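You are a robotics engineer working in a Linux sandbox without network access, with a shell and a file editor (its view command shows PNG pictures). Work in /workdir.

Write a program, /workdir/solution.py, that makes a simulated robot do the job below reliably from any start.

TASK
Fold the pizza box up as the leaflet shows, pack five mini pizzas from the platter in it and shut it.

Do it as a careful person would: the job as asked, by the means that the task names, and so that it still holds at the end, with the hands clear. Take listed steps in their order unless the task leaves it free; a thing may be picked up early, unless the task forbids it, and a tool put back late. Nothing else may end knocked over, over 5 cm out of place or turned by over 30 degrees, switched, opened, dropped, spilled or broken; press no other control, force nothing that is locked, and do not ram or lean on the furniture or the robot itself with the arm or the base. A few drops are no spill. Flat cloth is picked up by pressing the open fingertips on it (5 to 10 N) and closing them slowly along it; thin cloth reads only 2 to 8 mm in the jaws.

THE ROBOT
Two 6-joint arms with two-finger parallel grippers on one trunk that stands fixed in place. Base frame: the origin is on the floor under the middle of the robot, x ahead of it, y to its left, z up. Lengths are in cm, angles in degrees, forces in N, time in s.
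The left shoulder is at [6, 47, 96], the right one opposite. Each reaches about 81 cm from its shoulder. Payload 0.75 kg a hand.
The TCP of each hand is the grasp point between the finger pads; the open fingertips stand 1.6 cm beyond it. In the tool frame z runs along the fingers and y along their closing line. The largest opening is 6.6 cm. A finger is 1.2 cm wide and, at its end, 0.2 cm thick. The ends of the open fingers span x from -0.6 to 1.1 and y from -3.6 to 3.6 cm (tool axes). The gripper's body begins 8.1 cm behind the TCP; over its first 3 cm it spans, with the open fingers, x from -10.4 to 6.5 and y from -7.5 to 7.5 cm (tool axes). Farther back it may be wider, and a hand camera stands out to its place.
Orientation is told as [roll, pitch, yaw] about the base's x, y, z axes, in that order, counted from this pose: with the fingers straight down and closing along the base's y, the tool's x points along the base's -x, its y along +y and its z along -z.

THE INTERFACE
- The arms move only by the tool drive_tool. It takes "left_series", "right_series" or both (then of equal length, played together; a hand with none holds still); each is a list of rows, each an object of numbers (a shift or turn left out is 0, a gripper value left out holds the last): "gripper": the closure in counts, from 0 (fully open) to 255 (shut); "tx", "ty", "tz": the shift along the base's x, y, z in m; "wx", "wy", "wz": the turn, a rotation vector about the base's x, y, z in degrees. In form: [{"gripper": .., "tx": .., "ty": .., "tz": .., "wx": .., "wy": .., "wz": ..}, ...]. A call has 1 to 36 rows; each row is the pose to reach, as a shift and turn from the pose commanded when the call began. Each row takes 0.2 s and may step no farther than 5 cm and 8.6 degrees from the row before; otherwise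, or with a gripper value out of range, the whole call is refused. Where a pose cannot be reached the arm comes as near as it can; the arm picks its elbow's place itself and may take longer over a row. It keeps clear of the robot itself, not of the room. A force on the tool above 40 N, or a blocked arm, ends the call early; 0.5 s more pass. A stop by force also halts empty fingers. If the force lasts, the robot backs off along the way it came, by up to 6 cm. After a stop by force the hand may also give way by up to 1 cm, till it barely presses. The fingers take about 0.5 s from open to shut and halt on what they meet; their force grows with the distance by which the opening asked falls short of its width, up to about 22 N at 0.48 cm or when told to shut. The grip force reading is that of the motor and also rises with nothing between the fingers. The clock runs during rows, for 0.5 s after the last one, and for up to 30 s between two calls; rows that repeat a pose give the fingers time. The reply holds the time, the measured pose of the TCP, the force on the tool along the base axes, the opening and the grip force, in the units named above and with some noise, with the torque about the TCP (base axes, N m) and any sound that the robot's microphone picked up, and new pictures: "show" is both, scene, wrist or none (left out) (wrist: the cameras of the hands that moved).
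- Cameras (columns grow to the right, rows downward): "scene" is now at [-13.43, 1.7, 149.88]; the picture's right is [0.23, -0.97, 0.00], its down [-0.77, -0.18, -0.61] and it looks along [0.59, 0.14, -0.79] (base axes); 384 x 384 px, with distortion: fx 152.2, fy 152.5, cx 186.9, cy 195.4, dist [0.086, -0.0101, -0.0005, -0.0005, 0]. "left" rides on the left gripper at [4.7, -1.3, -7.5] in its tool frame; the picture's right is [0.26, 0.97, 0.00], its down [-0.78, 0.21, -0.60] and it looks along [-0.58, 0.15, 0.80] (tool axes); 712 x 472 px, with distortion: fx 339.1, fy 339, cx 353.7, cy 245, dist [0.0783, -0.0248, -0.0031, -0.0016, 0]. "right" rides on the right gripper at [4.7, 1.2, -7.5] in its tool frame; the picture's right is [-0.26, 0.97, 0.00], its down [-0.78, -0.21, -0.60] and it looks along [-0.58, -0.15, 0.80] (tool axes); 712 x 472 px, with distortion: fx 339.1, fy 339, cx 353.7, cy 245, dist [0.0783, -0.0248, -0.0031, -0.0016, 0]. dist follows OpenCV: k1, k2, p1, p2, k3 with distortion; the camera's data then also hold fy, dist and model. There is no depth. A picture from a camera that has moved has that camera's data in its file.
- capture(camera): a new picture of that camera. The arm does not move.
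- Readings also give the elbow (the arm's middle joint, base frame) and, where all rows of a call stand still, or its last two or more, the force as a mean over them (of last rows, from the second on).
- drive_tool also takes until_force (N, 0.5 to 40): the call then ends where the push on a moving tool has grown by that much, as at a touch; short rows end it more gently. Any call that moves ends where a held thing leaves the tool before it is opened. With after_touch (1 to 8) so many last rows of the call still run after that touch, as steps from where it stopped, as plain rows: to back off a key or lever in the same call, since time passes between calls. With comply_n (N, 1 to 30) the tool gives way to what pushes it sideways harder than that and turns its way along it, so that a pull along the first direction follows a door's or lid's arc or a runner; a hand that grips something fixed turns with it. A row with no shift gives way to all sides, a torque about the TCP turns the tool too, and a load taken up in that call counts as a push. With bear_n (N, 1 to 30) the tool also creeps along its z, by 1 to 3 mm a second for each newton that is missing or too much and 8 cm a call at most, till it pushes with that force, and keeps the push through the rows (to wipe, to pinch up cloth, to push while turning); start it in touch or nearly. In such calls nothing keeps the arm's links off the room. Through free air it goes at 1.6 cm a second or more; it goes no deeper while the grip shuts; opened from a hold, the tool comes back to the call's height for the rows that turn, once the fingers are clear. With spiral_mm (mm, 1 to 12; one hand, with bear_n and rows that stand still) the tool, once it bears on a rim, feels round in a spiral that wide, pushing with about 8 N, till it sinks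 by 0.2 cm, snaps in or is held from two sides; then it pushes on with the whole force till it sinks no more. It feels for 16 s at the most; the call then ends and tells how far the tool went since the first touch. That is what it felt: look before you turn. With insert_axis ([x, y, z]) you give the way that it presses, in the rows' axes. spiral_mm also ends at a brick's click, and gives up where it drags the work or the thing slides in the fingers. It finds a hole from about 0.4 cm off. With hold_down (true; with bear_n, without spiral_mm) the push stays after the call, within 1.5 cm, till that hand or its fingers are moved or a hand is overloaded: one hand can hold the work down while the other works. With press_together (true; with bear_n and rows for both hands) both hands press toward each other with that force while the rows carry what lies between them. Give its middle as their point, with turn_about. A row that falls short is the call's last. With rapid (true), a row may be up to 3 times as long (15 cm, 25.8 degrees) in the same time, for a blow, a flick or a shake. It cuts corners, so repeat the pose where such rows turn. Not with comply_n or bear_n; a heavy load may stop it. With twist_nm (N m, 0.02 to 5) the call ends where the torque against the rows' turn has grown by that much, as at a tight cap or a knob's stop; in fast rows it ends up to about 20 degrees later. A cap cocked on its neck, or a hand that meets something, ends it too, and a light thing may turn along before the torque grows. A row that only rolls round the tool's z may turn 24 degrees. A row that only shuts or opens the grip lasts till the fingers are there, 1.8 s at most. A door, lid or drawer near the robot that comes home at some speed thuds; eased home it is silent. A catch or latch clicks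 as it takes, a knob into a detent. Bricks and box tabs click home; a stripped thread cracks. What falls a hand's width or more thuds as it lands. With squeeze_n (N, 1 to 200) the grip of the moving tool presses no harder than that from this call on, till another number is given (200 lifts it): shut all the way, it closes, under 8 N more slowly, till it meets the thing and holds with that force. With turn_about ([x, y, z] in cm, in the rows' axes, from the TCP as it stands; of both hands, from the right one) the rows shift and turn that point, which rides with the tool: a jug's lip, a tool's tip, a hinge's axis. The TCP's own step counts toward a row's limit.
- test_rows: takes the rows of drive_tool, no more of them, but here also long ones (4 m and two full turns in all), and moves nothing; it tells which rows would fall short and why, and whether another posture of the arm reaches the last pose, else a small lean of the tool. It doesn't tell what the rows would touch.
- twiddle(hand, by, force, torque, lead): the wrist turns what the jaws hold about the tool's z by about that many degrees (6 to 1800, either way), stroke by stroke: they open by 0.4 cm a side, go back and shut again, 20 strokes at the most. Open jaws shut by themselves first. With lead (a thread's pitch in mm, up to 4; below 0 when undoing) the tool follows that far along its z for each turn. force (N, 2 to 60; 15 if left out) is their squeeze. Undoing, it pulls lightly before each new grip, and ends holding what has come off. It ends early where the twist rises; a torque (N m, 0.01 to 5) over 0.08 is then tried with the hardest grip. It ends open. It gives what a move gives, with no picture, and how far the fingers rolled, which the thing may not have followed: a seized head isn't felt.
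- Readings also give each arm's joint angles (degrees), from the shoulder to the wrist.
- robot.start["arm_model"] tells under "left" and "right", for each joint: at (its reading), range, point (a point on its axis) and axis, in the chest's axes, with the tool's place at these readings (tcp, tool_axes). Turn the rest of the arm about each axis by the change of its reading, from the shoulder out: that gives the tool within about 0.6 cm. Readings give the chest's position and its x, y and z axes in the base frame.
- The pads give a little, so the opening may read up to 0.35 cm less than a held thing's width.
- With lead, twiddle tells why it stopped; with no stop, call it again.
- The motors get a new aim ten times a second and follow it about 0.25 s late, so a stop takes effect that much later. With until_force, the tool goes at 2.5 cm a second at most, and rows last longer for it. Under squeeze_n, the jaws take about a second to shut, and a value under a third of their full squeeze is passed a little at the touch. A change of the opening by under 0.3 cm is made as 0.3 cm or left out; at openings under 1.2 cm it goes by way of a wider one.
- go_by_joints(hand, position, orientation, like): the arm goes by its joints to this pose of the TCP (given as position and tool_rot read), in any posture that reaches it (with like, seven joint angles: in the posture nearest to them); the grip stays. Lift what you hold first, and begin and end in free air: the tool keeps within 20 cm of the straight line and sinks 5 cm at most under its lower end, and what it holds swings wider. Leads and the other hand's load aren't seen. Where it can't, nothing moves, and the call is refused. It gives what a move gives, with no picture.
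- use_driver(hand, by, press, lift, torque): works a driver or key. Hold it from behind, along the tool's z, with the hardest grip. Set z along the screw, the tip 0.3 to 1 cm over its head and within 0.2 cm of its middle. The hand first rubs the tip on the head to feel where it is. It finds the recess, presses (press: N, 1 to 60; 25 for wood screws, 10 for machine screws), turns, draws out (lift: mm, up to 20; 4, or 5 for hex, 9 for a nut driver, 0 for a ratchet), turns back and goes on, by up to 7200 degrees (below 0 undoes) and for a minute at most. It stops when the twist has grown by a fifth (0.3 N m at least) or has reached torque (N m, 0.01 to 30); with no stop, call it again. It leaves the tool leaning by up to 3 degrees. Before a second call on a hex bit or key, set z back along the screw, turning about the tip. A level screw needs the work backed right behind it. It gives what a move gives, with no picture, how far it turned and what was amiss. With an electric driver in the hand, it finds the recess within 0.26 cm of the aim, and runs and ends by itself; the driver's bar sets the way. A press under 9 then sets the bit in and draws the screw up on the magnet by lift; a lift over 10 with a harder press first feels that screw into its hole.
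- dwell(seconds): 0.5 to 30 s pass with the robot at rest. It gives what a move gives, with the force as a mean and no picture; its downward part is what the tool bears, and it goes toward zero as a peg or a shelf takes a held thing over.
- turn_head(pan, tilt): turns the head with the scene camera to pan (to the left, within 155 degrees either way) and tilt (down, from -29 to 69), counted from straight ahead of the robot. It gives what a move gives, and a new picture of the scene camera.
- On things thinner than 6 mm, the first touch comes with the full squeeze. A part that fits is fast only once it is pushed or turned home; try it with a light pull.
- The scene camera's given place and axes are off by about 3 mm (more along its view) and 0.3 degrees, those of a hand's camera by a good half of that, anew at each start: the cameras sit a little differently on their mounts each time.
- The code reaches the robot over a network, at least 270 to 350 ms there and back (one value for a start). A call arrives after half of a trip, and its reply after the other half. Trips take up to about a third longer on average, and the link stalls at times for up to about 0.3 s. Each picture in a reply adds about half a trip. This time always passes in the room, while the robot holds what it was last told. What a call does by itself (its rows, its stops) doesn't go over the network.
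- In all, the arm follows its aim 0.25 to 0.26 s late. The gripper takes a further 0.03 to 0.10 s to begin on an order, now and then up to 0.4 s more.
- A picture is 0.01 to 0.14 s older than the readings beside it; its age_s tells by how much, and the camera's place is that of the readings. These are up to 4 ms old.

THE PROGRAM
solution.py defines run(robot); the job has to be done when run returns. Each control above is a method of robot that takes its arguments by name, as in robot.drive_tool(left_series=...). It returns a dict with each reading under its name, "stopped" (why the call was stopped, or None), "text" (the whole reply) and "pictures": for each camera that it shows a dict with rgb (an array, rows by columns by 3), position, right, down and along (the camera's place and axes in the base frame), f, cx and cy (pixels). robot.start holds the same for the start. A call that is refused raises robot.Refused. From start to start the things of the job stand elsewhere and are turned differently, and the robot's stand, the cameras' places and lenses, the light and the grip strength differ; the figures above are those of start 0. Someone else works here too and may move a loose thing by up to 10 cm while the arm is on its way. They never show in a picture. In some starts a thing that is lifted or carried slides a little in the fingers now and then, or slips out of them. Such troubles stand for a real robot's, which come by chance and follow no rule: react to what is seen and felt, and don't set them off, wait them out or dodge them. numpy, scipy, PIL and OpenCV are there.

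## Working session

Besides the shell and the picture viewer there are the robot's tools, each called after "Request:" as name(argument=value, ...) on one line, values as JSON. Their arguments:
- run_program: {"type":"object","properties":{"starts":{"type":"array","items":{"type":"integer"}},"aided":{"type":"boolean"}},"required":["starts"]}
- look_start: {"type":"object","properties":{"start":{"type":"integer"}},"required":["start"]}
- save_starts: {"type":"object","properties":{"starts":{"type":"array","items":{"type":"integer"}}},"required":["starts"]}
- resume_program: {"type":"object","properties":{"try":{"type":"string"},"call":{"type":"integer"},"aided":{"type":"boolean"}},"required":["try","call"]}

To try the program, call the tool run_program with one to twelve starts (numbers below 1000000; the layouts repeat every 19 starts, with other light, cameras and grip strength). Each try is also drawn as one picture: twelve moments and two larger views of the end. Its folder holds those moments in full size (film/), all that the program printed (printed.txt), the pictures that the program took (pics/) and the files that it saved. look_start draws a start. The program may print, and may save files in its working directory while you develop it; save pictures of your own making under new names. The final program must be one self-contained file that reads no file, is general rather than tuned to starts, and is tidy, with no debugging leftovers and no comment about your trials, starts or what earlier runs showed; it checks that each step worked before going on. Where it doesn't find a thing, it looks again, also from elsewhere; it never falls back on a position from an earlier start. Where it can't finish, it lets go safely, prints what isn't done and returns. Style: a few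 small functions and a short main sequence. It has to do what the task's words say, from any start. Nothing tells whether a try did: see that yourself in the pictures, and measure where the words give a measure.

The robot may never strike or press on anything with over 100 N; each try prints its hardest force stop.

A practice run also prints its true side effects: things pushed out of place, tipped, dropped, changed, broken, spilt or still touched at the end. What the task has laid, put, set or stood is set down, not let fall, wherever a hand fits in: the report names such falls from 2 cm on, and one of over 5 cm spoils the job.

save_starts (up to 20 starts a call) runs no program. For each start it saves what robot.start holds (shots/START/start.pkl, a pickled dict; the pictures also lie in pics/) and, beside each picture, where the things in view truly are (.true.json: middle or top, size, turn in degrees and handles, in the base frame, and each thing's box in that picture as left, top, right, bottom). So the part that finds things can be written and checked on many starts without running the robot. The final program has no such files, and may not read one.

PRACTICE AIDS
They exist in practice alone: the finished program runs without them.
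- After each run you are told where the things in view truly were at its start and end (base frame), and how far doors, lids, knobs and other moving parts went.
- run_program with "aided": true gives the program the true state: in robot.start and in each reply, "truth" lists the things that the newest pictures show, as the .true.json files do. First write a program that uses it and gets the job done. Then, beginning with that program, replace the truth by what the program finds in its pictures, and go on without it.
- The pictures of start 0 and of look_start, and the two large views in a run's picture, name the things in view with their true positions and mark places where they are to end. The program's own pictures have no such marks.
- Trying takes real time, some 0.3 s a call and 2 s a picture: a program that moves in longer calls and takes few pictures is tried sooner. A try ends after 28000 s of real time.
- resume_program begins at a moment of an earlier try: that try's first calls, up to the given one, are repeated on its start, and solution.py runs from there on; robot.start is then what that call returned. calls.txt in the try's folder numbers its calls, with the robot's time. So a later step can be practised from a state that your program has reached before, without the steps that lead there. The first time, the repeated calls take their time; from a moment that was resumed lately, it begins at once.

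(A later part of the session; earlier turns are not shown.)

```bash
cd /workdir; wc -l src/*; ls dev tmp | head -80
```

```text
  280 src/a_arm.py
  351 src/b_see.py
  319 src/c_moves.py
  289 src/d_bench.py
  252 src/e_job.py
 1491 total
dev:
an1.py
an2.py
an3.py
an4.py
an5.py
an6.py
an7.py
arm.py
body.py
box.py
build.sh
cam.py
d.sh
devlib.py
exp1.py
exp10.py
exp11.py
exp12.py
exp13.py
exp14.py
exp15.py
exp16.py
exp17.py
exp18.py
exp19.py
exp2.py
exp20.py
exp21.py
exp22.py
exp23.py
exp24.py
exp25.py
exp3.py
exp4.py
exp5.py
exp6.py
exp7.py
exp8.py
exp9.py
geo0.py
harness.py
kin.py
logrobot.py
mk.sh
mock.py
mont.py
newlib.py
prim.py
rd.py
rect0.py
show.sh
t_cal.py
t_calls.py
t_look.py
t_map.py
t_piz.py
t_scene.py
t_tab.py
t_track.py
track.py
x_lib.py

tmp:
a.png
all.png
an2.pkl
m.png
o.png
prog.py
tr00.png
tr01.png
tr02.png
tr03.png
tr04.png
tr05.png
tr06.png
tr07.png
tr08.png
tr09.png
```

```bash
cd /workdir; cat src/a_arm.py src/c_moves.py
```

```text
"""Fold a pizza box from its flat blank, pack five mini pizzas in it and shut it.

Lengths are in cm, forces in N, angles in degrees; joint vectors are in radians.
The box's own axes are u (across), v (from the front wall to the lid) and z (up).
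"""
import cv2
import numpy as np
from scipy.optimize import least_squares
from scipy.spatial.transform import Rotation

UP = np.array([0.0, 0.0, 1.0])
NO_PUSH = np.zeros(3)


class Trouble(Exception):
    """A step did not go as planned."""


class OutOfReach(Trouble):
    """An arm cannot follow a movement."""


# ---------------------------------------------------------------- rotations

def rz(a):
    c, s = np.cos(a), np.sin(a)
    return np.array([[c, -s, 0], [s, c, 0], [0, 0, 1.0]])


def ry(a):
    c, s = np.cos(a), np.sin(a)
    return np.array([[c, 0, s], [0, 1.0, 0], [-s, 0, c]])


def rotvec(turn):
    return Rotation.from_matrix(turn).as_rotvec()


def rotation(vector):
    return Rotation.from_rotvec(vector).as_matrix()


def cos_sin(degrees):
    return np.cos(np.radians(degrees)), np.sin(np.radians(degrees))


def heading(v):
    return np.degrees(np.arctan2(v[1], v[0]))


def wrapped(degrees):
    return (degrees + 180) % 360 - 180


def steps(first, last, size):
    """Values after first, up to last, no more than size apart."""
    return np.linspace(first, last, int(abs(last - first) / size) + 2)[1:]


# ---------------------------------------------------------------- the arms

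DOWN = np.diag([-1.0, 1.0, -1.0])
OPEN = 6.6
TIP = 1.6
UPPER_ARM, FOREARM, HAND, ELBOW_BEND = 30.594, 30.0, 19.97, np.radians(11.31)
LIMITS = np.radians([[-175, 175], [-104, 70], [26, 178], [-175, 175], [-105, 126], [-175, 175]])
GIVE = np.radians([0.75, 0.15, 0.15, 0.8, 0.4, 0.0]) / 100
ERROR_SIZE = np.r_[np.radians([1, 1, 1, 2.5, 2.5, 2.5]), [0.2] * 3, np.radians([0.2, 0.2, 0.2, 0.1, 0.5])]


def pointing(azimuth, tilt, roll=0.0):
    """Tool axes with the fingers leaning by tilt from straight down toward azimuth."""
    return rz(np.radians(azimuth)) @ ry(-np.radians(tilt)) @ rz(np.radians(roll)) @ DOWN


class Arm:
    """Kinematics of one arm, with the errors of its readings and the sag of its soft joints.

    error holds six joint offsets, the shift and turn of the hand camera, and two bends under weight.
    """

    def __init__(self, name, reply):
        self.name, self.sign = name, 1.0 if name == 'right' else -1.0
        self.shoulder = np.array([6.0, -47.0 * self.sign, 96.0])
        self.error, self.softness, self.lags = np.zeros(14), np.ones((2, 6)), []
        self.gap = OPEN
        self.read(reply)
        self.halt()

    def read(self, reply):
        rough = np.radians(np.delete(reply[self.name + '_joint angles'], 2))
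        axes = Rotation.from_euler('xyz', reply[self.name + '_tool_rot'], degrees=True).as_matrix() @ DOWN
        fine = self.inverse(np.array(reply[self.name + '_position']), axes, rough)
        self.q = rough if fine is None or np.abs(fine - rough).max() > 0.02 else fine
        self.width = reply[self.name + '_grip_width']

    def halt(self):
        """Take the present place as the goal; the commanded pose is then known only roughly."""
        self.goal, self.way, self.push, self.adrift = self.q.copy(), np.zeros(6), NO_PUSH, True
        self.command = self.forward(self.q + self.lead(self.q))

    def chain(self, q):
        """TCP, tool axes, and the axis and place of each joint."""
        s = self.sign
        waist = rz(s * q[0])
        elbow = self.shoulder + waist @ ry(q[1] + ELBOW_BEND)[:, 2] * UPPER_ARM
        fore = waist @ ry(q[1] + q[2])
        wrist = elbow + fore[:, 2] * FOREARM
        rolled = fore @ rz(s * q[3])
        axes = rolled @ ry(q[4]) @ rz(s * q[5])
        hinges = np.array([s * UP, waist[:, 1], waist[:, 1], s * fore[:, 2], rolled[:, 1], s * axes[:, 2]])
        return wrist + axes[:, 2] * HAND, axes, hinges, np.array([self.shoulder] * 2 + [elbow] + [wrist] * 3)

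    def forward(self, q):
        return self.chain(q)[:2]

    def inverse(self, p, axes, near):
        w = p - axes[:, 2] * HAND - self.shoulder
        span = np.linalg.norm(w)
        if span > UPPER_ARM + FOREARM - 0.05:
            return None
        waist = np.arctan2(w[1], w[0])
        elbow = np.arccos(np.clip((span ** 2 - UPPER_ARM ** 2 - FOREARM ** 2) / (2 * UPPER_ARM * FOREARM), -1, 1))
        upper = np.arctan2(np.hypot(w[0], w[1]), w[2]) - np.arctan2(FOREARM * np.sin(elbow), UPPER_ARM + FOREARM * np.cos(elbow))
        m = (rz(waist) @ ry(upper + elbow)).T @ axes
        rolls, pitch = np.arctan2([m[1, 2], m[2, 1]], [m[0, 2], -m[2, 0]]), np.arccos(np.clip(m[2, 2], -1, 1))
        postures = []
        for flip in (0, 1):
            a, b = self.sign * ((rolls + flip * np.pi + np.pi) % (2 * np.pi) - np.pi)
            postures.append(np.array([self.sign * waist, upper - ELBOW_BEND, elbow + ELBOW_BEND, a, pitch * (1 - 2 * flip), b]))
        return postures[0] if near is None else min(postures, key=lambda q: np.abs(q - near).sum())

    def weight(self, q):
        """Torque of the arm's own weight at each joint, in N m."""
        _, axes, hinges, places = self.chain(q)
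        torque = np.zeros(6)
        for mass, centre, joints in ((0.8, (places[1] + places[2]) / 2, 2), (0.9, places[2] * 0.45 + places[3] * 0.55, 3),
                                     (0.75, places[3] + axes[:, 2] * 8, 6)):
            arm = centre - places
            torque[:joints] += mass * 0.0981 * (hinges[:, 1] * arm[:, 0] - hinges[:, 0] * arm[:, 1])[:joints]
        return torque

    def offset(self, q):
        """True joint angles less their readings."""
        torque = self.weight(q)
        return self.error[:6] + [0, 0, self.error[12] * (torque[2] - 3.3), 0, self.error[13] * torque[4], 0]

    def pose(self, q):
        """The true TCP and tool axes at the readings q."""
        return self.forward(q + self.offset(q))

    def solve(self, p, axes, near=None):
        """The readings at which the tool truly has this pose."""
        q = self.inverse(p, axes, near)
        if q is None or np.any(q < LIMITS[:, 0]) or np.any(q > LIMITS[:, 1]):
            raise OutOfReach('the %s hand cannot reach %s' % (self.name, np.round(p)))
        return q - self.offset(q)

    def camera(self, picture, q):
        """The true axes and place of the hand camera in a picture taken at the readings q."""
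        (p0, axes0), (p1, axes1), (axes, eye) = self.forward(q), self.pose(q), camera_of(picture)
        return axes1 @ rotation(self.error[9:12]) @ axes0.T @ axes, p1 + axes1 @ (axes0.T @ (eye - p0) + self.error[6:9])

    def sag_and_friction(self, q):
        torque = self.weight(q)
        return np.radians([-0.148 * torque * [0, 1, 1, 0, 0, 0],
                           self.way * (np.abs(torque) * [0, 0.112, 0.125, 0, 0, 0] + [0.1, 0, 0, 0.2, 0.19, 0.2])])

    def lead(self, q):
        """How far the command has to run ahead for the joints to come to rest at q."""
        return (self.sag_and_friction(q) * self.softness).sum(0)

    def strain(self, q, push):
        """The further lead that makes the fingertips push with this force."""
        p, axes, hinges, places = self.chain(q)
        return GIVE * (np.cross(hinges, p + axes[:, 2] * TIP - places) @ push)

    def learn_softness(self):
        """Refit the sag and friction of shoulder and elbow from a free move that has just ended."""
        self.lags.append((self.sag_and_friction(self.goal), self.inverse(*self.command, self.goal) - self.q))
        for j in (1, 2):
            model = np.array([parts[:, j] for parts, _ in self.lags]) / np.radians(0.2)
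            found = np.array([lag[j] for _, lag in self.lags]) / np.radians(0.2)
            self.softness[:, j] = np.linalg.solve(model.T @ model + 25 * np.eye(2), model.T @ found + 25)

    def aim(self, q, gap, push):
        """Make q the goal; gives the pose and gap to command for it."""
        strain = self.strain(q, push)
        moved = q + strain - self.goal - self.strain(self.goal, self.push)
        self.way = np.clip(self.way + moved / np.radians(0.12), -1, 1)
        if push[2] < -9:
            self.way[1:3] = np.sign(strain[1:3])
        self.goal, self.push, self.gap = q, push, gap
        return (*self.forward(q + self.lead(q) + strain), self.gap)

    def line(self, row, poses, step=1.0, turn=5.0):
        """A plan of rows (joints, gap, push) from a row along straight lines through poses (TCP, axes, gap, push)."""
        q, _, push0 = row
        (p0, axes0), plan = self.pose(q), []
        for p, axes, gap, push in poses:
            spin = rotvec(axes @ axes0.T)
            count = max(np.linalg.norm(p - p0) / step, np.linalg.norm(push - push0) / 8, np.degrees(np.linalg.norm(spin)) / turn)
            for s in np.linspace(0, 1, int(count - 0.02) + 2)[1:]:
                before, q = q, self.solve(p0 + (p - p0) * s, rotation(spin * s) @ axes0, q)
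                if np.abs(q - before).max() > 0.5:
                    raise OutOfReach('the %s wrist would flip near %s' % (self.name, np.round(p)))
                plan.append((q, gap, push0 + (push - push0) * s))
            p0, axes0, push0 = p, axes, push
        return plan

    def swing(self, q1, gap):
        """A plan of rows that turns all joints evenly to q1, in a low arch."""
        q0 = self.goal
        poses = [self.forward(q0 + (q1 - q0) * s) for s in np.linspace(0, 1, 11)]
        count = 10 * max(max(np.linalg.norm(a[0] - b[0]) / 2.8, np.degrees(np.linalg.norm(rotvec(a[1] @ b[1].T))) / 6)
                         for a, b in zip(poses, poses[1:]))
        arch = np.array([0, -min(0.006 * count, 0.06), 0, 0, 0, 0])
        return [(q0 + (q1 - q0) * s + arch * np.sin(np.pi * s), gap, NO_PUSH) for s in np.linspace(0, 1, int(count) + 2)[1:]]


class Rig:
    """Sends plans to the robot and keeps track of what each arm was told."""

    def __init__(self, robot):
        self.robot, self.heard = robot, ''
        self.arms = self.left, self.right = Arm('left', robot.start), Arm('right', robot.start)

    def note(self, reply):
        for arm in self.arms:
            arm.read(reply)
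        self.heard += ''.join(line for line in reply['text'].split('\n') if line.startswith('heard'))
        return reply

    def restate(self, arm, like):
        """Command the arm's pose anew, in full, after the robot has changed it."""
        p, axes = arm.command
        self.note(self.robot.go_by_joints(hand=arm.name, position=p.tolist(), like=np.insert(np.degrees(like), 2, 0).tolist(),
                                          orientation=Rotation.from_matrix(axes @ DOWN).as_euler('xyz', degrees=True).tolist()))
        arm.adrift = False

    def fly(self, arm, q, gap):
        """Go through free air to the joints q."""
        self.play(arm, arm.swing(q, gap))
        if arm.adrift or np.abs(arm.q - q).max() > 0.35:
            self.restate(arm, q)

    def play(self, arm, plan, **options):
        """Play a plan of one arm; gives the last reply. Card that springs from the fingers is no reason to give up."""
        rows = self.spaced(arm.command, [arm.aim(*row) for row in plan])
        for _ in range(len(rows) // 36 + 8):
            reply = self.note(self.robot.drive_tool(**{arm.name + '_series': [self.row(arm, *row) for row in rows[:36]]}, **options))
            stop = reply['stopped']
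            if stop and 'left the tool' not in stop:
                for each in self.arms:
                    each.halt()
                raise Trouble(stop)
            done = min(int(stop.split('row ')[1].split()[0]) if stop else 36, len(rows))
            arm.command, rows = rows[done - 1][:2], rows[done:]
            arm.adrift |= 'out of reach' in reply['text']
            for each in self.arms if stop else ():
                self.restate(each, each.q)
            if not rows:
                return reply
        raise Trouble('the move kept being stopped')

    @staticmethod
    def spaced(was, rows):
        """The poses to command, with more put in where one row would step too far."""
        spaced = []
        for p, axes, gap in rows:
            shift, spin = p - was[0], rotvec(axes @ was[1].T)
            count = int(max(np.linalg.norm(shift) / 4.8, np.linalg.norm(spin) / 0.145))
            spaced += [(was[0] + shift * s, rotation(spin * s) @ was[1], gap) for s in np.linspace(0, 1, count + 2)[1:]]
            was = p, axes
        return spaced

    @staticmethod
    def row(arm, p, axes, gap):
        values = np.clip(255 * (1 - gap / OPEN), 0, 255), *(p - arm.command[0]) / 100, *np.degrees(rotvec(axes @ arm.command[1].T))
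        return dict(zip(('gripper', 'tx', 'ty', 'tz', 'wx', 'wy', 'wz'), map(float, values)))
# ---------------------------------------------------------------- movements
# A pose is (TCP, tool axes, gap of the jaws, push of the fingertips), in the box's own axes.
# A movement is a list of stages. The hand flies to its first pose and then goes in straight lines.

SKIN = CARD / 2
WALL = 5.1
ACROSS, FORWARD = flat((1, 0)), flat((0, -1))
BETWEEN_TIPS = np.array([0.3, 0, TIP])
FLAPS = {'side-': ((-9.65, 5), FORWARD, 4.8), 'side+': ((9.65, 7), FORWARD, 4.8), 'front': ((0, -10.16), ACROSS, 10.04),
         'inner': ((0, -15.64), ACROSS, 4.56), 'flap': ((0, 34.3), ACROSS, 4.1),
         'wing-': ((-9.2, 26), FORWARD, 3.95), 'wing+': ((9.2, 26), FORWARD, 3.95)}


def stage(*poses, step=1.0, turn=5.0, **options):
    return poses, step, turn, options


def pose(point, axes, spot, gap, push=NO_PUSH):
    """The pose that puts a spot of the tool at a point."""
    return point - axes @ spot, axes, gap, push


def jaws(out, along, rise, lean):
    """Tool axes that close along out, raised by rise, with the fingers leaning toward along; and the side of the outer finger."""
    (c, s), (lean_c, lean_s) = cos_sin(rise), cos_sin(lean)
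    closing, fingers = out * c + UP * s, (out * s - UP * c) * lean_c + along * lean_s
    outer = 1 if np.cross(closing, fingers) @ along < 0 else -1
    return np.array([np.cross(outer * closing, fingers), outer * closing, fingers]).T, outer


def lowest(axes, gap, sides=(-1, 1)):
    """The lowest spot of the fingertips."""
    corners = np.array([(x, side * (gap / 2 + y), TIP) for x in (-0.2, 0.8) for y in (0, 0.25) for side in sides])
    height = corners @ axes[2]
    return corners[height < height.min() + 0.03].mean(0)


def pad(gap, side, lean):
    """The spot at the end of one finger's pad."""
    return BETWEEN_TIPS + [np.clip(lean / 10, -0.5, 0.5), side * gap / 2, 0]


def flap(name):
    """Where a crease is worked, the directions outward and along it, and the length of its flap."""
    crease, along, length = FLAPS[name]
    return flat(crease) + UP * SKIN, flat(PANELS[name][2]), along, length


def wall_axes(out, angle):
    """The directions up a wall that is folded by angle, and away from its outer face."""
    c, s = cos_sin(angle)
    return out * c + UP * s, out * s - UP * c


def folded(name, point, **angles):
    return Box((0, 0, 0), 0, angles).point(name, point)


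def spring_back(angle):
    """About where a crease comes to rest after it was folded so far."""
    return 0.56 * (angle - 10)


def pressing(point, axes, force, away=UP * 8):
    """Press on a point with shut fingers; then leave."""
    def at(shift, push=NO_PUSH):
        return pose(point + shift, axes, lowest(axes, 0), 0, push)

    return [stage(at(UP * 6.5), at(UP * 0.7), at(UP * 0), at(UP * 0, -UP * force)),
            stage(at(UP * 0), at(UP * 0.7), at(away), step=2)]


def dragging(points, axes, force=11):
    """Press open fingertips on the card and slide them, and the card with them, along a row of points."""
    def at(point, lift, push=NO_PUSH):
        return pose(point + UP * (CARD + lift), axes, lowest(axes, OPEN), OPEN, push)

    first, last = points[0], points[-1]
    slide = [at(b, 0, force * (0.6 * unit(b - a) - UP)) for a, b in zip(points, points[1:])]
    return [stage(at(first, 8), at(first, 0.7), at(first, 0), at(first, 0, -UP * force)),
            stage(*slide, *slide[-1:] * 2, step=1.2),
            stage(at(last, 0, -UP * force), at(last, 0), at(last, 0.7), at(last, 8), step=2)]


def shoving(points, axes):
    """Slide shut fingertips over the table along a row of points, pushing the card's edge ahead of them."""
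    def at(point, lift, push=NO_PUSH):
        return pose(point + UP * lift, axes, lowest(axes, 0), 0, push)

    first, last = points[0], points[-1]
    slide = [at(b, 0, 6 * (0.7 * unit(b - a) - UP)) for a, b in zip(points, points[1:])]
    return [stage(at(first, 8), at(first, 0.7), at(first, 0), at(first, 0, -UP * 6)),
            stage(*slide, *slide[-1:] * 2, at(last, 0), at(last - unit(last - points[-2]) * 0.7, 0.5), at(last, 8), step=1.2)]


def nicking(name, lean, squeeze):
    """Break the crease of a flap that lies flat: one fingertip holds the card down, the other pad lifts the edge by friction, slowly."""
    crease, out, along, length = flap(name)
    behind = 6.15 - length

    def at(a, press, short=0.0, gap=None, lift=0.0):
        edge = np.array([behind, -SKIN]) + np.dot((length, SKIN), wall_axes(np.array([1, 0, 0]), a))[::2]
        axes, outer = jaws(out, along, heading(edge), lean)
        gap = gap or np.linalg.norm(edge) - 0.1
        return pose(crease - out * (behind + 0.1) + UP * (SKIN + lift), axes, lowest(axes, gap, [-outer]), gap - short,
                    -UP * press - out * 5 * (short > 0))

    return [stage(*[at(0, 0, 0, OPEN, lift) for lift in (7, 1, 0)], at(0, 7, 0, OPEN), *[at(0, 7)] * 3),
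            stage(at(0, 28), *[at(0, 28, 0.9)] * 3, squeeze_n=squeeze),
            stage(*[at(a, 28, 0.9) for a in (*steps(0, 18, 1), *steps(18, 40, 1.8))]),
            stage(*[at(40, 6, 0, OPEN)] * 3, at(40, 0, 0, OPEN, 0.5), at(40, 0, 0, OPEN, 6), squeeze_n=200)]


def curl_path(length, angle, top, steepest=36):
    """One fingertip stays on the card behind a crease while the other pad sweeps the flap up to top.

    Gives how far behind the crease, and the rise of the closing line, the gap and the flap's angle along the way.
    """
    def face(radius, a):
        c, s = cos_sin(a)
        return np.array([behind + radius * c + SKIN * s, radius * s - SKIN * c - SKIN])

    def rise_for(edge, depth):
        return heading(edge) - np.degrees(np.arcsin(min(depth / np.linalg.norm(edge), 1)))

    behind = min(6.15 - length * cos_sin(angle)[0] - SKIN * cos_sin(angle)[1], length + 0.5)
    rise = max(-2.5, rise_for(face(length, angle), max(length - behind * cos_sin(steepest)[1], 0.8)))
    depth, path, radius = face(length, angle) @ cos_sin(rise + 90), [], None
    for a in np.arange(angle, top + 0.5, 4):
        if radius is None:
            rise = max(rise, rise_for(face(length, a), depth))
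            if rise > steepest and a - steepest < 58:
                break
            rise = min(rise, steepest)
            gap = face(length, a) @ cos_sin(rise)
            radius = behind * cos_sin(rise)[1] if a - rise > 90 else None
        if radius is not None:
            rise, gap = heading(face(radius, a)), np.linalg.norm(face(radius, a))
            if face(length, a) @ cos_sin(rise) < 0.3:
                break
        path.append((rise, gap, a))
    return behind, path


def curling(name, angle, top, lean):
    """Fold a flap farther with one hand, which holds the card down as it does so."""
    crease, out, along, length = flap(name)
    behind, path = curl_path(length, max(angle, 0), top)

    def at(rise, gap, lift=0.0, press=0.0, squeeze=0.0):
        axes, outer = jaws(out, along, rise, lean)
        return pose(crease - out * (behind + 0.1) + UP * (SKIN + lift), axes, lowest(axes, gap, [-outer]), gap - squeeze,
                    -UP * press - out * 5 * (squeeze > 0))

    first, (last, gap, end) = path[0][0], path[-1]
    sweep = [at(rise, gap - 0.1, 0, 28, 0.8 if a - rise < 45 else 0.35) for rise, gap, a in path]
    leave = max(last, 22) if end - last > 90 else last
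    return [stage(at(first, OPEN, 7), at(first, OPEN, 1), at(first, OPEN), at(first, OPEN, 0, 7), *[at(first, path[0][1] - 0.1, 0, 7)] * 3),
            stage(at(first, path[0][1] - 0.1, 0, 28), *sweep[:1] * 3, squeeze_n=10),
            stage(*sweep[1:], squeeze_n=10 if path[0][2] - first < 45 else 200),
            stage(*[at(r, g, 0, 6) for r, g in np.linspace((last, gap), (leave, OPEN), 5)], at(leave, OPEN, 0.5), at(leave, OPEN, 6), squeeze_n=200)]


def stroking(name, angle, top, lean, slant=5, preload=6, stiffness=1.0):
    """Get one pad under the raised edge of a wall, and push the wall over to top."""
    crease, out, along, length = flap(name)
    axes, outer = jaws(out, along, -slant, lean)

    def at(point, push=NO_PUSH):
        return pose(point, axes, pad(OPEN, outer, lean), OPEN, push)

    def edge(a):
        return crease + np.dot((length, SKIN), wall_axes(out, a))

    def tip(a):
        depth = np.interp(a, [50, 85], [min(edge(angle)[2] - 0.05, 1.2), 1.2])
        return edge(a) - depth * (UP + out * np.tan(np.radians(slant)) if a < 90 - slant else wall_axes(out, a)[0])

    def pushing(a):
        amounts = np.interp(a, [35, 70], [preload, 0]), stiffness * np.interp(a - angle, [0, 15, 145], [0, 3.5, 10])
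        return at(tip(a), -np.dot(amounts, wall_axes(out, a)))

    near = tip(angle) + out * 0.7
    back = [tip(a) + wall_axes(out, a)[1] * 0.3 for a in np.linspace(top, max(spring_back(top) - 11, 60), 5)[1:]]
    return [stage(at(flat(near) + UP * (near[2] + 7)), at(near + UP), at(near), at(tip(angle)), *[pushing(angle)] * 2),
            stage(*map(pushing, (angle + 2, *steps(angle + 2, top, 8), top))),
            stage(*map(at, back), at(back[-1] + UP * 5), step=1.5)]


def tucking_ear(side, end, wall, angle, top, lean):
    """Swing the ear at one end of a raised side inward with one fingertip; the other finger stays outside the side."""
    up_wall, off_wall = wall_axes(ACROSS * side, wall)
    ahead = -FORWARD * end
    crease = np.array([side * 9.65, end * 9.83, SKIN]) + up_wall * 2.7
    axes, outer = jaws(ACROSS * side, -ahead, 0, lean)

    def at(a, off=0.0, lift=0.0):
        c, s = cos_sin(a)
        off += SKIN + np.interp(a, [0, 60, 90, 140], [0.9, 0.8, 0.5, 0.25])
        point = crease + (ahead * c - off_wall * s) * 3.9 + (ahead * s + off_wall * c) * off
        gap = np.clip((crease - point) @ off_wall + 0.7, 0, OPEN)
        return pose(point + UP * lift, axes, pad(gap, -outer, 0), gap)

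    rest = top / 2 - 5
    return [stage(at(angle, 1, 5), at(angle, 1)),
            stage(at(angle), *map(at, steps(angle, top, 10)), at(top), at(top)),
            stage(*[at(a, 0.3) for a in steps(top, rest, 20)], at(rest, 0.5, 5), step=1.5)]


def clamping(side, lean):
    """Grip a side, pause while its ear springs forward, and hold it a little past upright; then let it go."""
    def at(out, height, gap, wall=88, press=0):
        return pose([side * (9.65 + out), 4, height], jaws(ACROSS * side, FORWARD, wall - 90, lean)[0], BETWEEN_TIPS, gap, -UP * press)

    return [stage(at(0.8, 8, 5), at(0.8, 1.3, 5), at(0.4, 1.3, 3), at(0.1, 1.3, 1.5), *[at(0.05, 1.3, 0)] * 6,
                  *[at(0, 1.3, 0, 90)] * 3, at(-0.05, 1.3, 0, 92.5, 6)),
            stage(at(0, 1.3, 0, 90), at(0, 1.3, 2), *[at(0.75, 1.3, 5)] * 2, at(0.75, 8.3, 5), step=1.5)]


def rolling(wall, roll, lean):
    """Stand the front wall up and fold its inner part level over the ears; then crease the narrow top hard, and go on down."""
    def over(wall, roll, slant, lever=3.56, force=5.0, off=None, lift=0.0):
        off, top = np.interp(roll, [0, 100], [0.3, 0]) if off is None else off, min(max(roll / 2, roll - 12), 96)
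        point = folded('inner', [0, -15.64 - lever, -SKIN - off], front=wall, top=top, inner=roll - top)
        axes, outer = jaws(FORWARD, ACROSS, -slant, lean)
        clear = np.interp(roll, [82, 84], [0.25, 0]) - (point - flap('front')[0]) @ wall_axes(FORWARD, wall)[1]
        gap = np.clip(clear / cos_sin(wall + slant)[1], 4.4 if roll < 83 else 0, OPEN)
        return pose(point + UP * lift, axes, pad(gap, -outer, lean), gap, -wall_axes(FORWARD, wall + roll)[1] * force)

    inward = [over(90, 84, 27, lever) for lever in steps(3.56, 1.6, 0.35)]
    outward = [over(90, *way) for way in np.linspace((108, 25, 1.6, 9), (130, 15, 3.5, 5), 7)]
    return [stage(over(wall, roll, 27, 3.56, 0, 1.8, 4), over(wall, roll, 27, 3.56, 0, 1.8), over(wall, roll, 27, 3.56, 0, 0.5),
                  *[over(a, roll, 27, 3.56, 2, 0.4) for a in np.linspace(wall, 88, 4)]),
            stage(*[over(88, a, 27) for a in (25, 40, 55, 70) if a > roll], over(88, max(roll, 82), 27), step=0.6),
            stage(*inward, *[over(90, a, 26, 1.6, 10) for a in (*steps(84, 108, 4), 108, 108)], *outward, step=0.6)]


def seating(lean):
    """Pinch the front's two walls together, which drags the tabs over the base; then let the pads draw them slowly down into their slots.

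    Too hard a grip binds the inner wall on the ears and too light a one slips, so there are several tries.
    """
    def astride(height, slant=0, span=1, gap=0, press=0):
        axes, outer = jaws(FORWARD, ACROSS, -slant, lean)
        point = [0, -10.2 + (5 - height) * np.tan(np.radians(min(slant, 0))), height]
        return pose(point, axes, pad(span, outer, lean), gap, -UP * press)

    stages = []
    for height, grip in ((2.6, 9), (2.3, 7.5), (3.0, 12), (2.3, 6), (2.3, 9.5)):
        pinch = (1.7, 5, 3, 3), (1.6, -12, 3.2, 3.2), (1.6, -12, 3, 0), (1.9, -6, 2.2, 0), (height,)
        push = *np.linspace((height, 0), (height, grip * 2.1), 18), *np.linspace((height, grip * 2.1), (height - 0.4, grip * 2.1), 30)
        stages += [stage(*[astride(*p) for p in pinch for _ in range(4)], step=0.4, turn=3, squeeze_n=200),
                   stage(*[astride(height)] * 3, *[astride(h, press=force) for h, force in push], squeeze_n=grip)]
    return stages + [stage(astride(2.2), *[astride(2.2, 0, 1.6, 3)] * 3, astride(8, 0, 1.6, 3), squeeze_n=200)]


def raising_lid(angle, lean, top=85):
    """Take the lid by its near wing, bring it upright to break the crease of the back wall, and ease it back."""
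    def at(a, gap, shift=NO_PUSH):
        axes, _ = jaws(-ACROSS, FORWARD, 0, lean - np.interp(a, [20, 85], [0, 28]))
        return pose(folded('lid', [-9.15, 27, 2.2], back=a) + shift, axes, [0.3, 0, 1.0], gap)

    rest = top / 2 - 5
    return [stage(at(angle, 3.5, UP * 6), at(angle, 3.5)),
            stage(*[at(angle, 0)] * 5, squeeze_n=10),
            stage(*[at(a, 0) for a in (*steps(angle, top, 7), top, top, *steps(top, rest, 9))], step=1.5),
            stage(*[at(rest, 3)] * 3, at(rest, 3, FORWARD * 5 + UP * 6), step=1.5, squeeze_n=200)]


def swinging_lid(back, lid, azimuth):
    """Push the lid up from behind with shut fingers and over to 130, then to 158 degrees; then leave."""
    axes = pointing(azimuth, 40)

    def at(a, behind=0.0, lift=0.0):
        wall = min(a - lid, 86)
        point = folded('lid', [0, np.interp(a, [60, 120], [32.8, 31]), -0.2], back=wall, lid=a - wall)
        return pose(point + [0, behind, lift], axes, [np.interp(a, [100, 140], [-0.2, 0.8]), 0, TIP], 0)

    start = back + lid
    return [stage(at(start, 5, 4), at(start, 4, -1.5), at(start, 0.5, -1), *map(at, steps(start, 130, 5)), step=1.5),
            stage(*map(at, steps(130, 158, 5)), step=1.5),
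            stage(at(158, 3, 3), step=1.5)]


def backing(azimuth):
    """Set shut fingers behind the back wall, so that the box cannot slide; then leave."""
    def at(v, height):
        return pose([0, v, height], pointing(azimuth, 8), [-0.25, 0, TIP], 0)

    return [stage(at(15, 10), at(12, 3.6), at(10.3, 3.6)), stage(at(13, 4), at(14, 12), step=1.5)]


def tucking_flap(start, angle, lean):
    """Take the half shut lid over by its flap; then bend the flap in behind the front wall and down."""
    axes, outer = jaws(-FORWARD, ACROSS, 40, lean)

    def at(lid, a, force=0, off=0.0, shift=NO_PUSH):
        point = folded('flap', [0, 36.8, -SKIN - off], back=88, lid=lid - 88, flap=a)
        return pose(point + shift, axes, pad(5.5, -outer, lean), 5.5, -FORWARD * force)

    way = (160, 75, 1), (161, 88, 2), (162, 100, 3), (166, 102, 3), (170, 102, 3), (173, 100, 3), (173, 75, 0)
    return [stage(at(start, angle, 0, 0.5, FORWARD * 3 - 6 * axes[:, 2]), at(start, angle, 0, 0.5, -3 * axes[:, 2]), at(start, angle, 0, 0.5), at(start, angle), at(158, angle + 10)),
            stage(*[at(*w) for w in way for _ in range(3)], step=0.3, turn=2),
            stage(at(173, 75, 0, 0, FORWARD * 3 + UP * 5), step=1.5)]


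def moving_pizza(source, grip, target, release):
    """Take a pizza by its rim, carry it just over the wall and set it down."""
    def at(middle, axes, gap, height=None):
        return pose(middle if height is None else flat(middle) + UP * height, axes, [0.3, 0, 1.35], gap)

    high = WALL + 2
    return [stage(at(source, grip, OPEN, source[2] + 5), *[at(source, grip, OPEN)] * 2, step=1.2),
            stage(*[at(source, grip, 0)] * 6, squeeze_n=4.5),
            stage(at(source, grip, 0, high), at(target, release, 0, high), step=2),
            stage(at(target, release, 0, target[2] + 1), *[at(target, release, 0)] * 2, step=1.5),
            stage(*[at(target, release, 6)] * 3, at(target, release, 6, high + 2), step=1.5, squeeze_n=200)]
```

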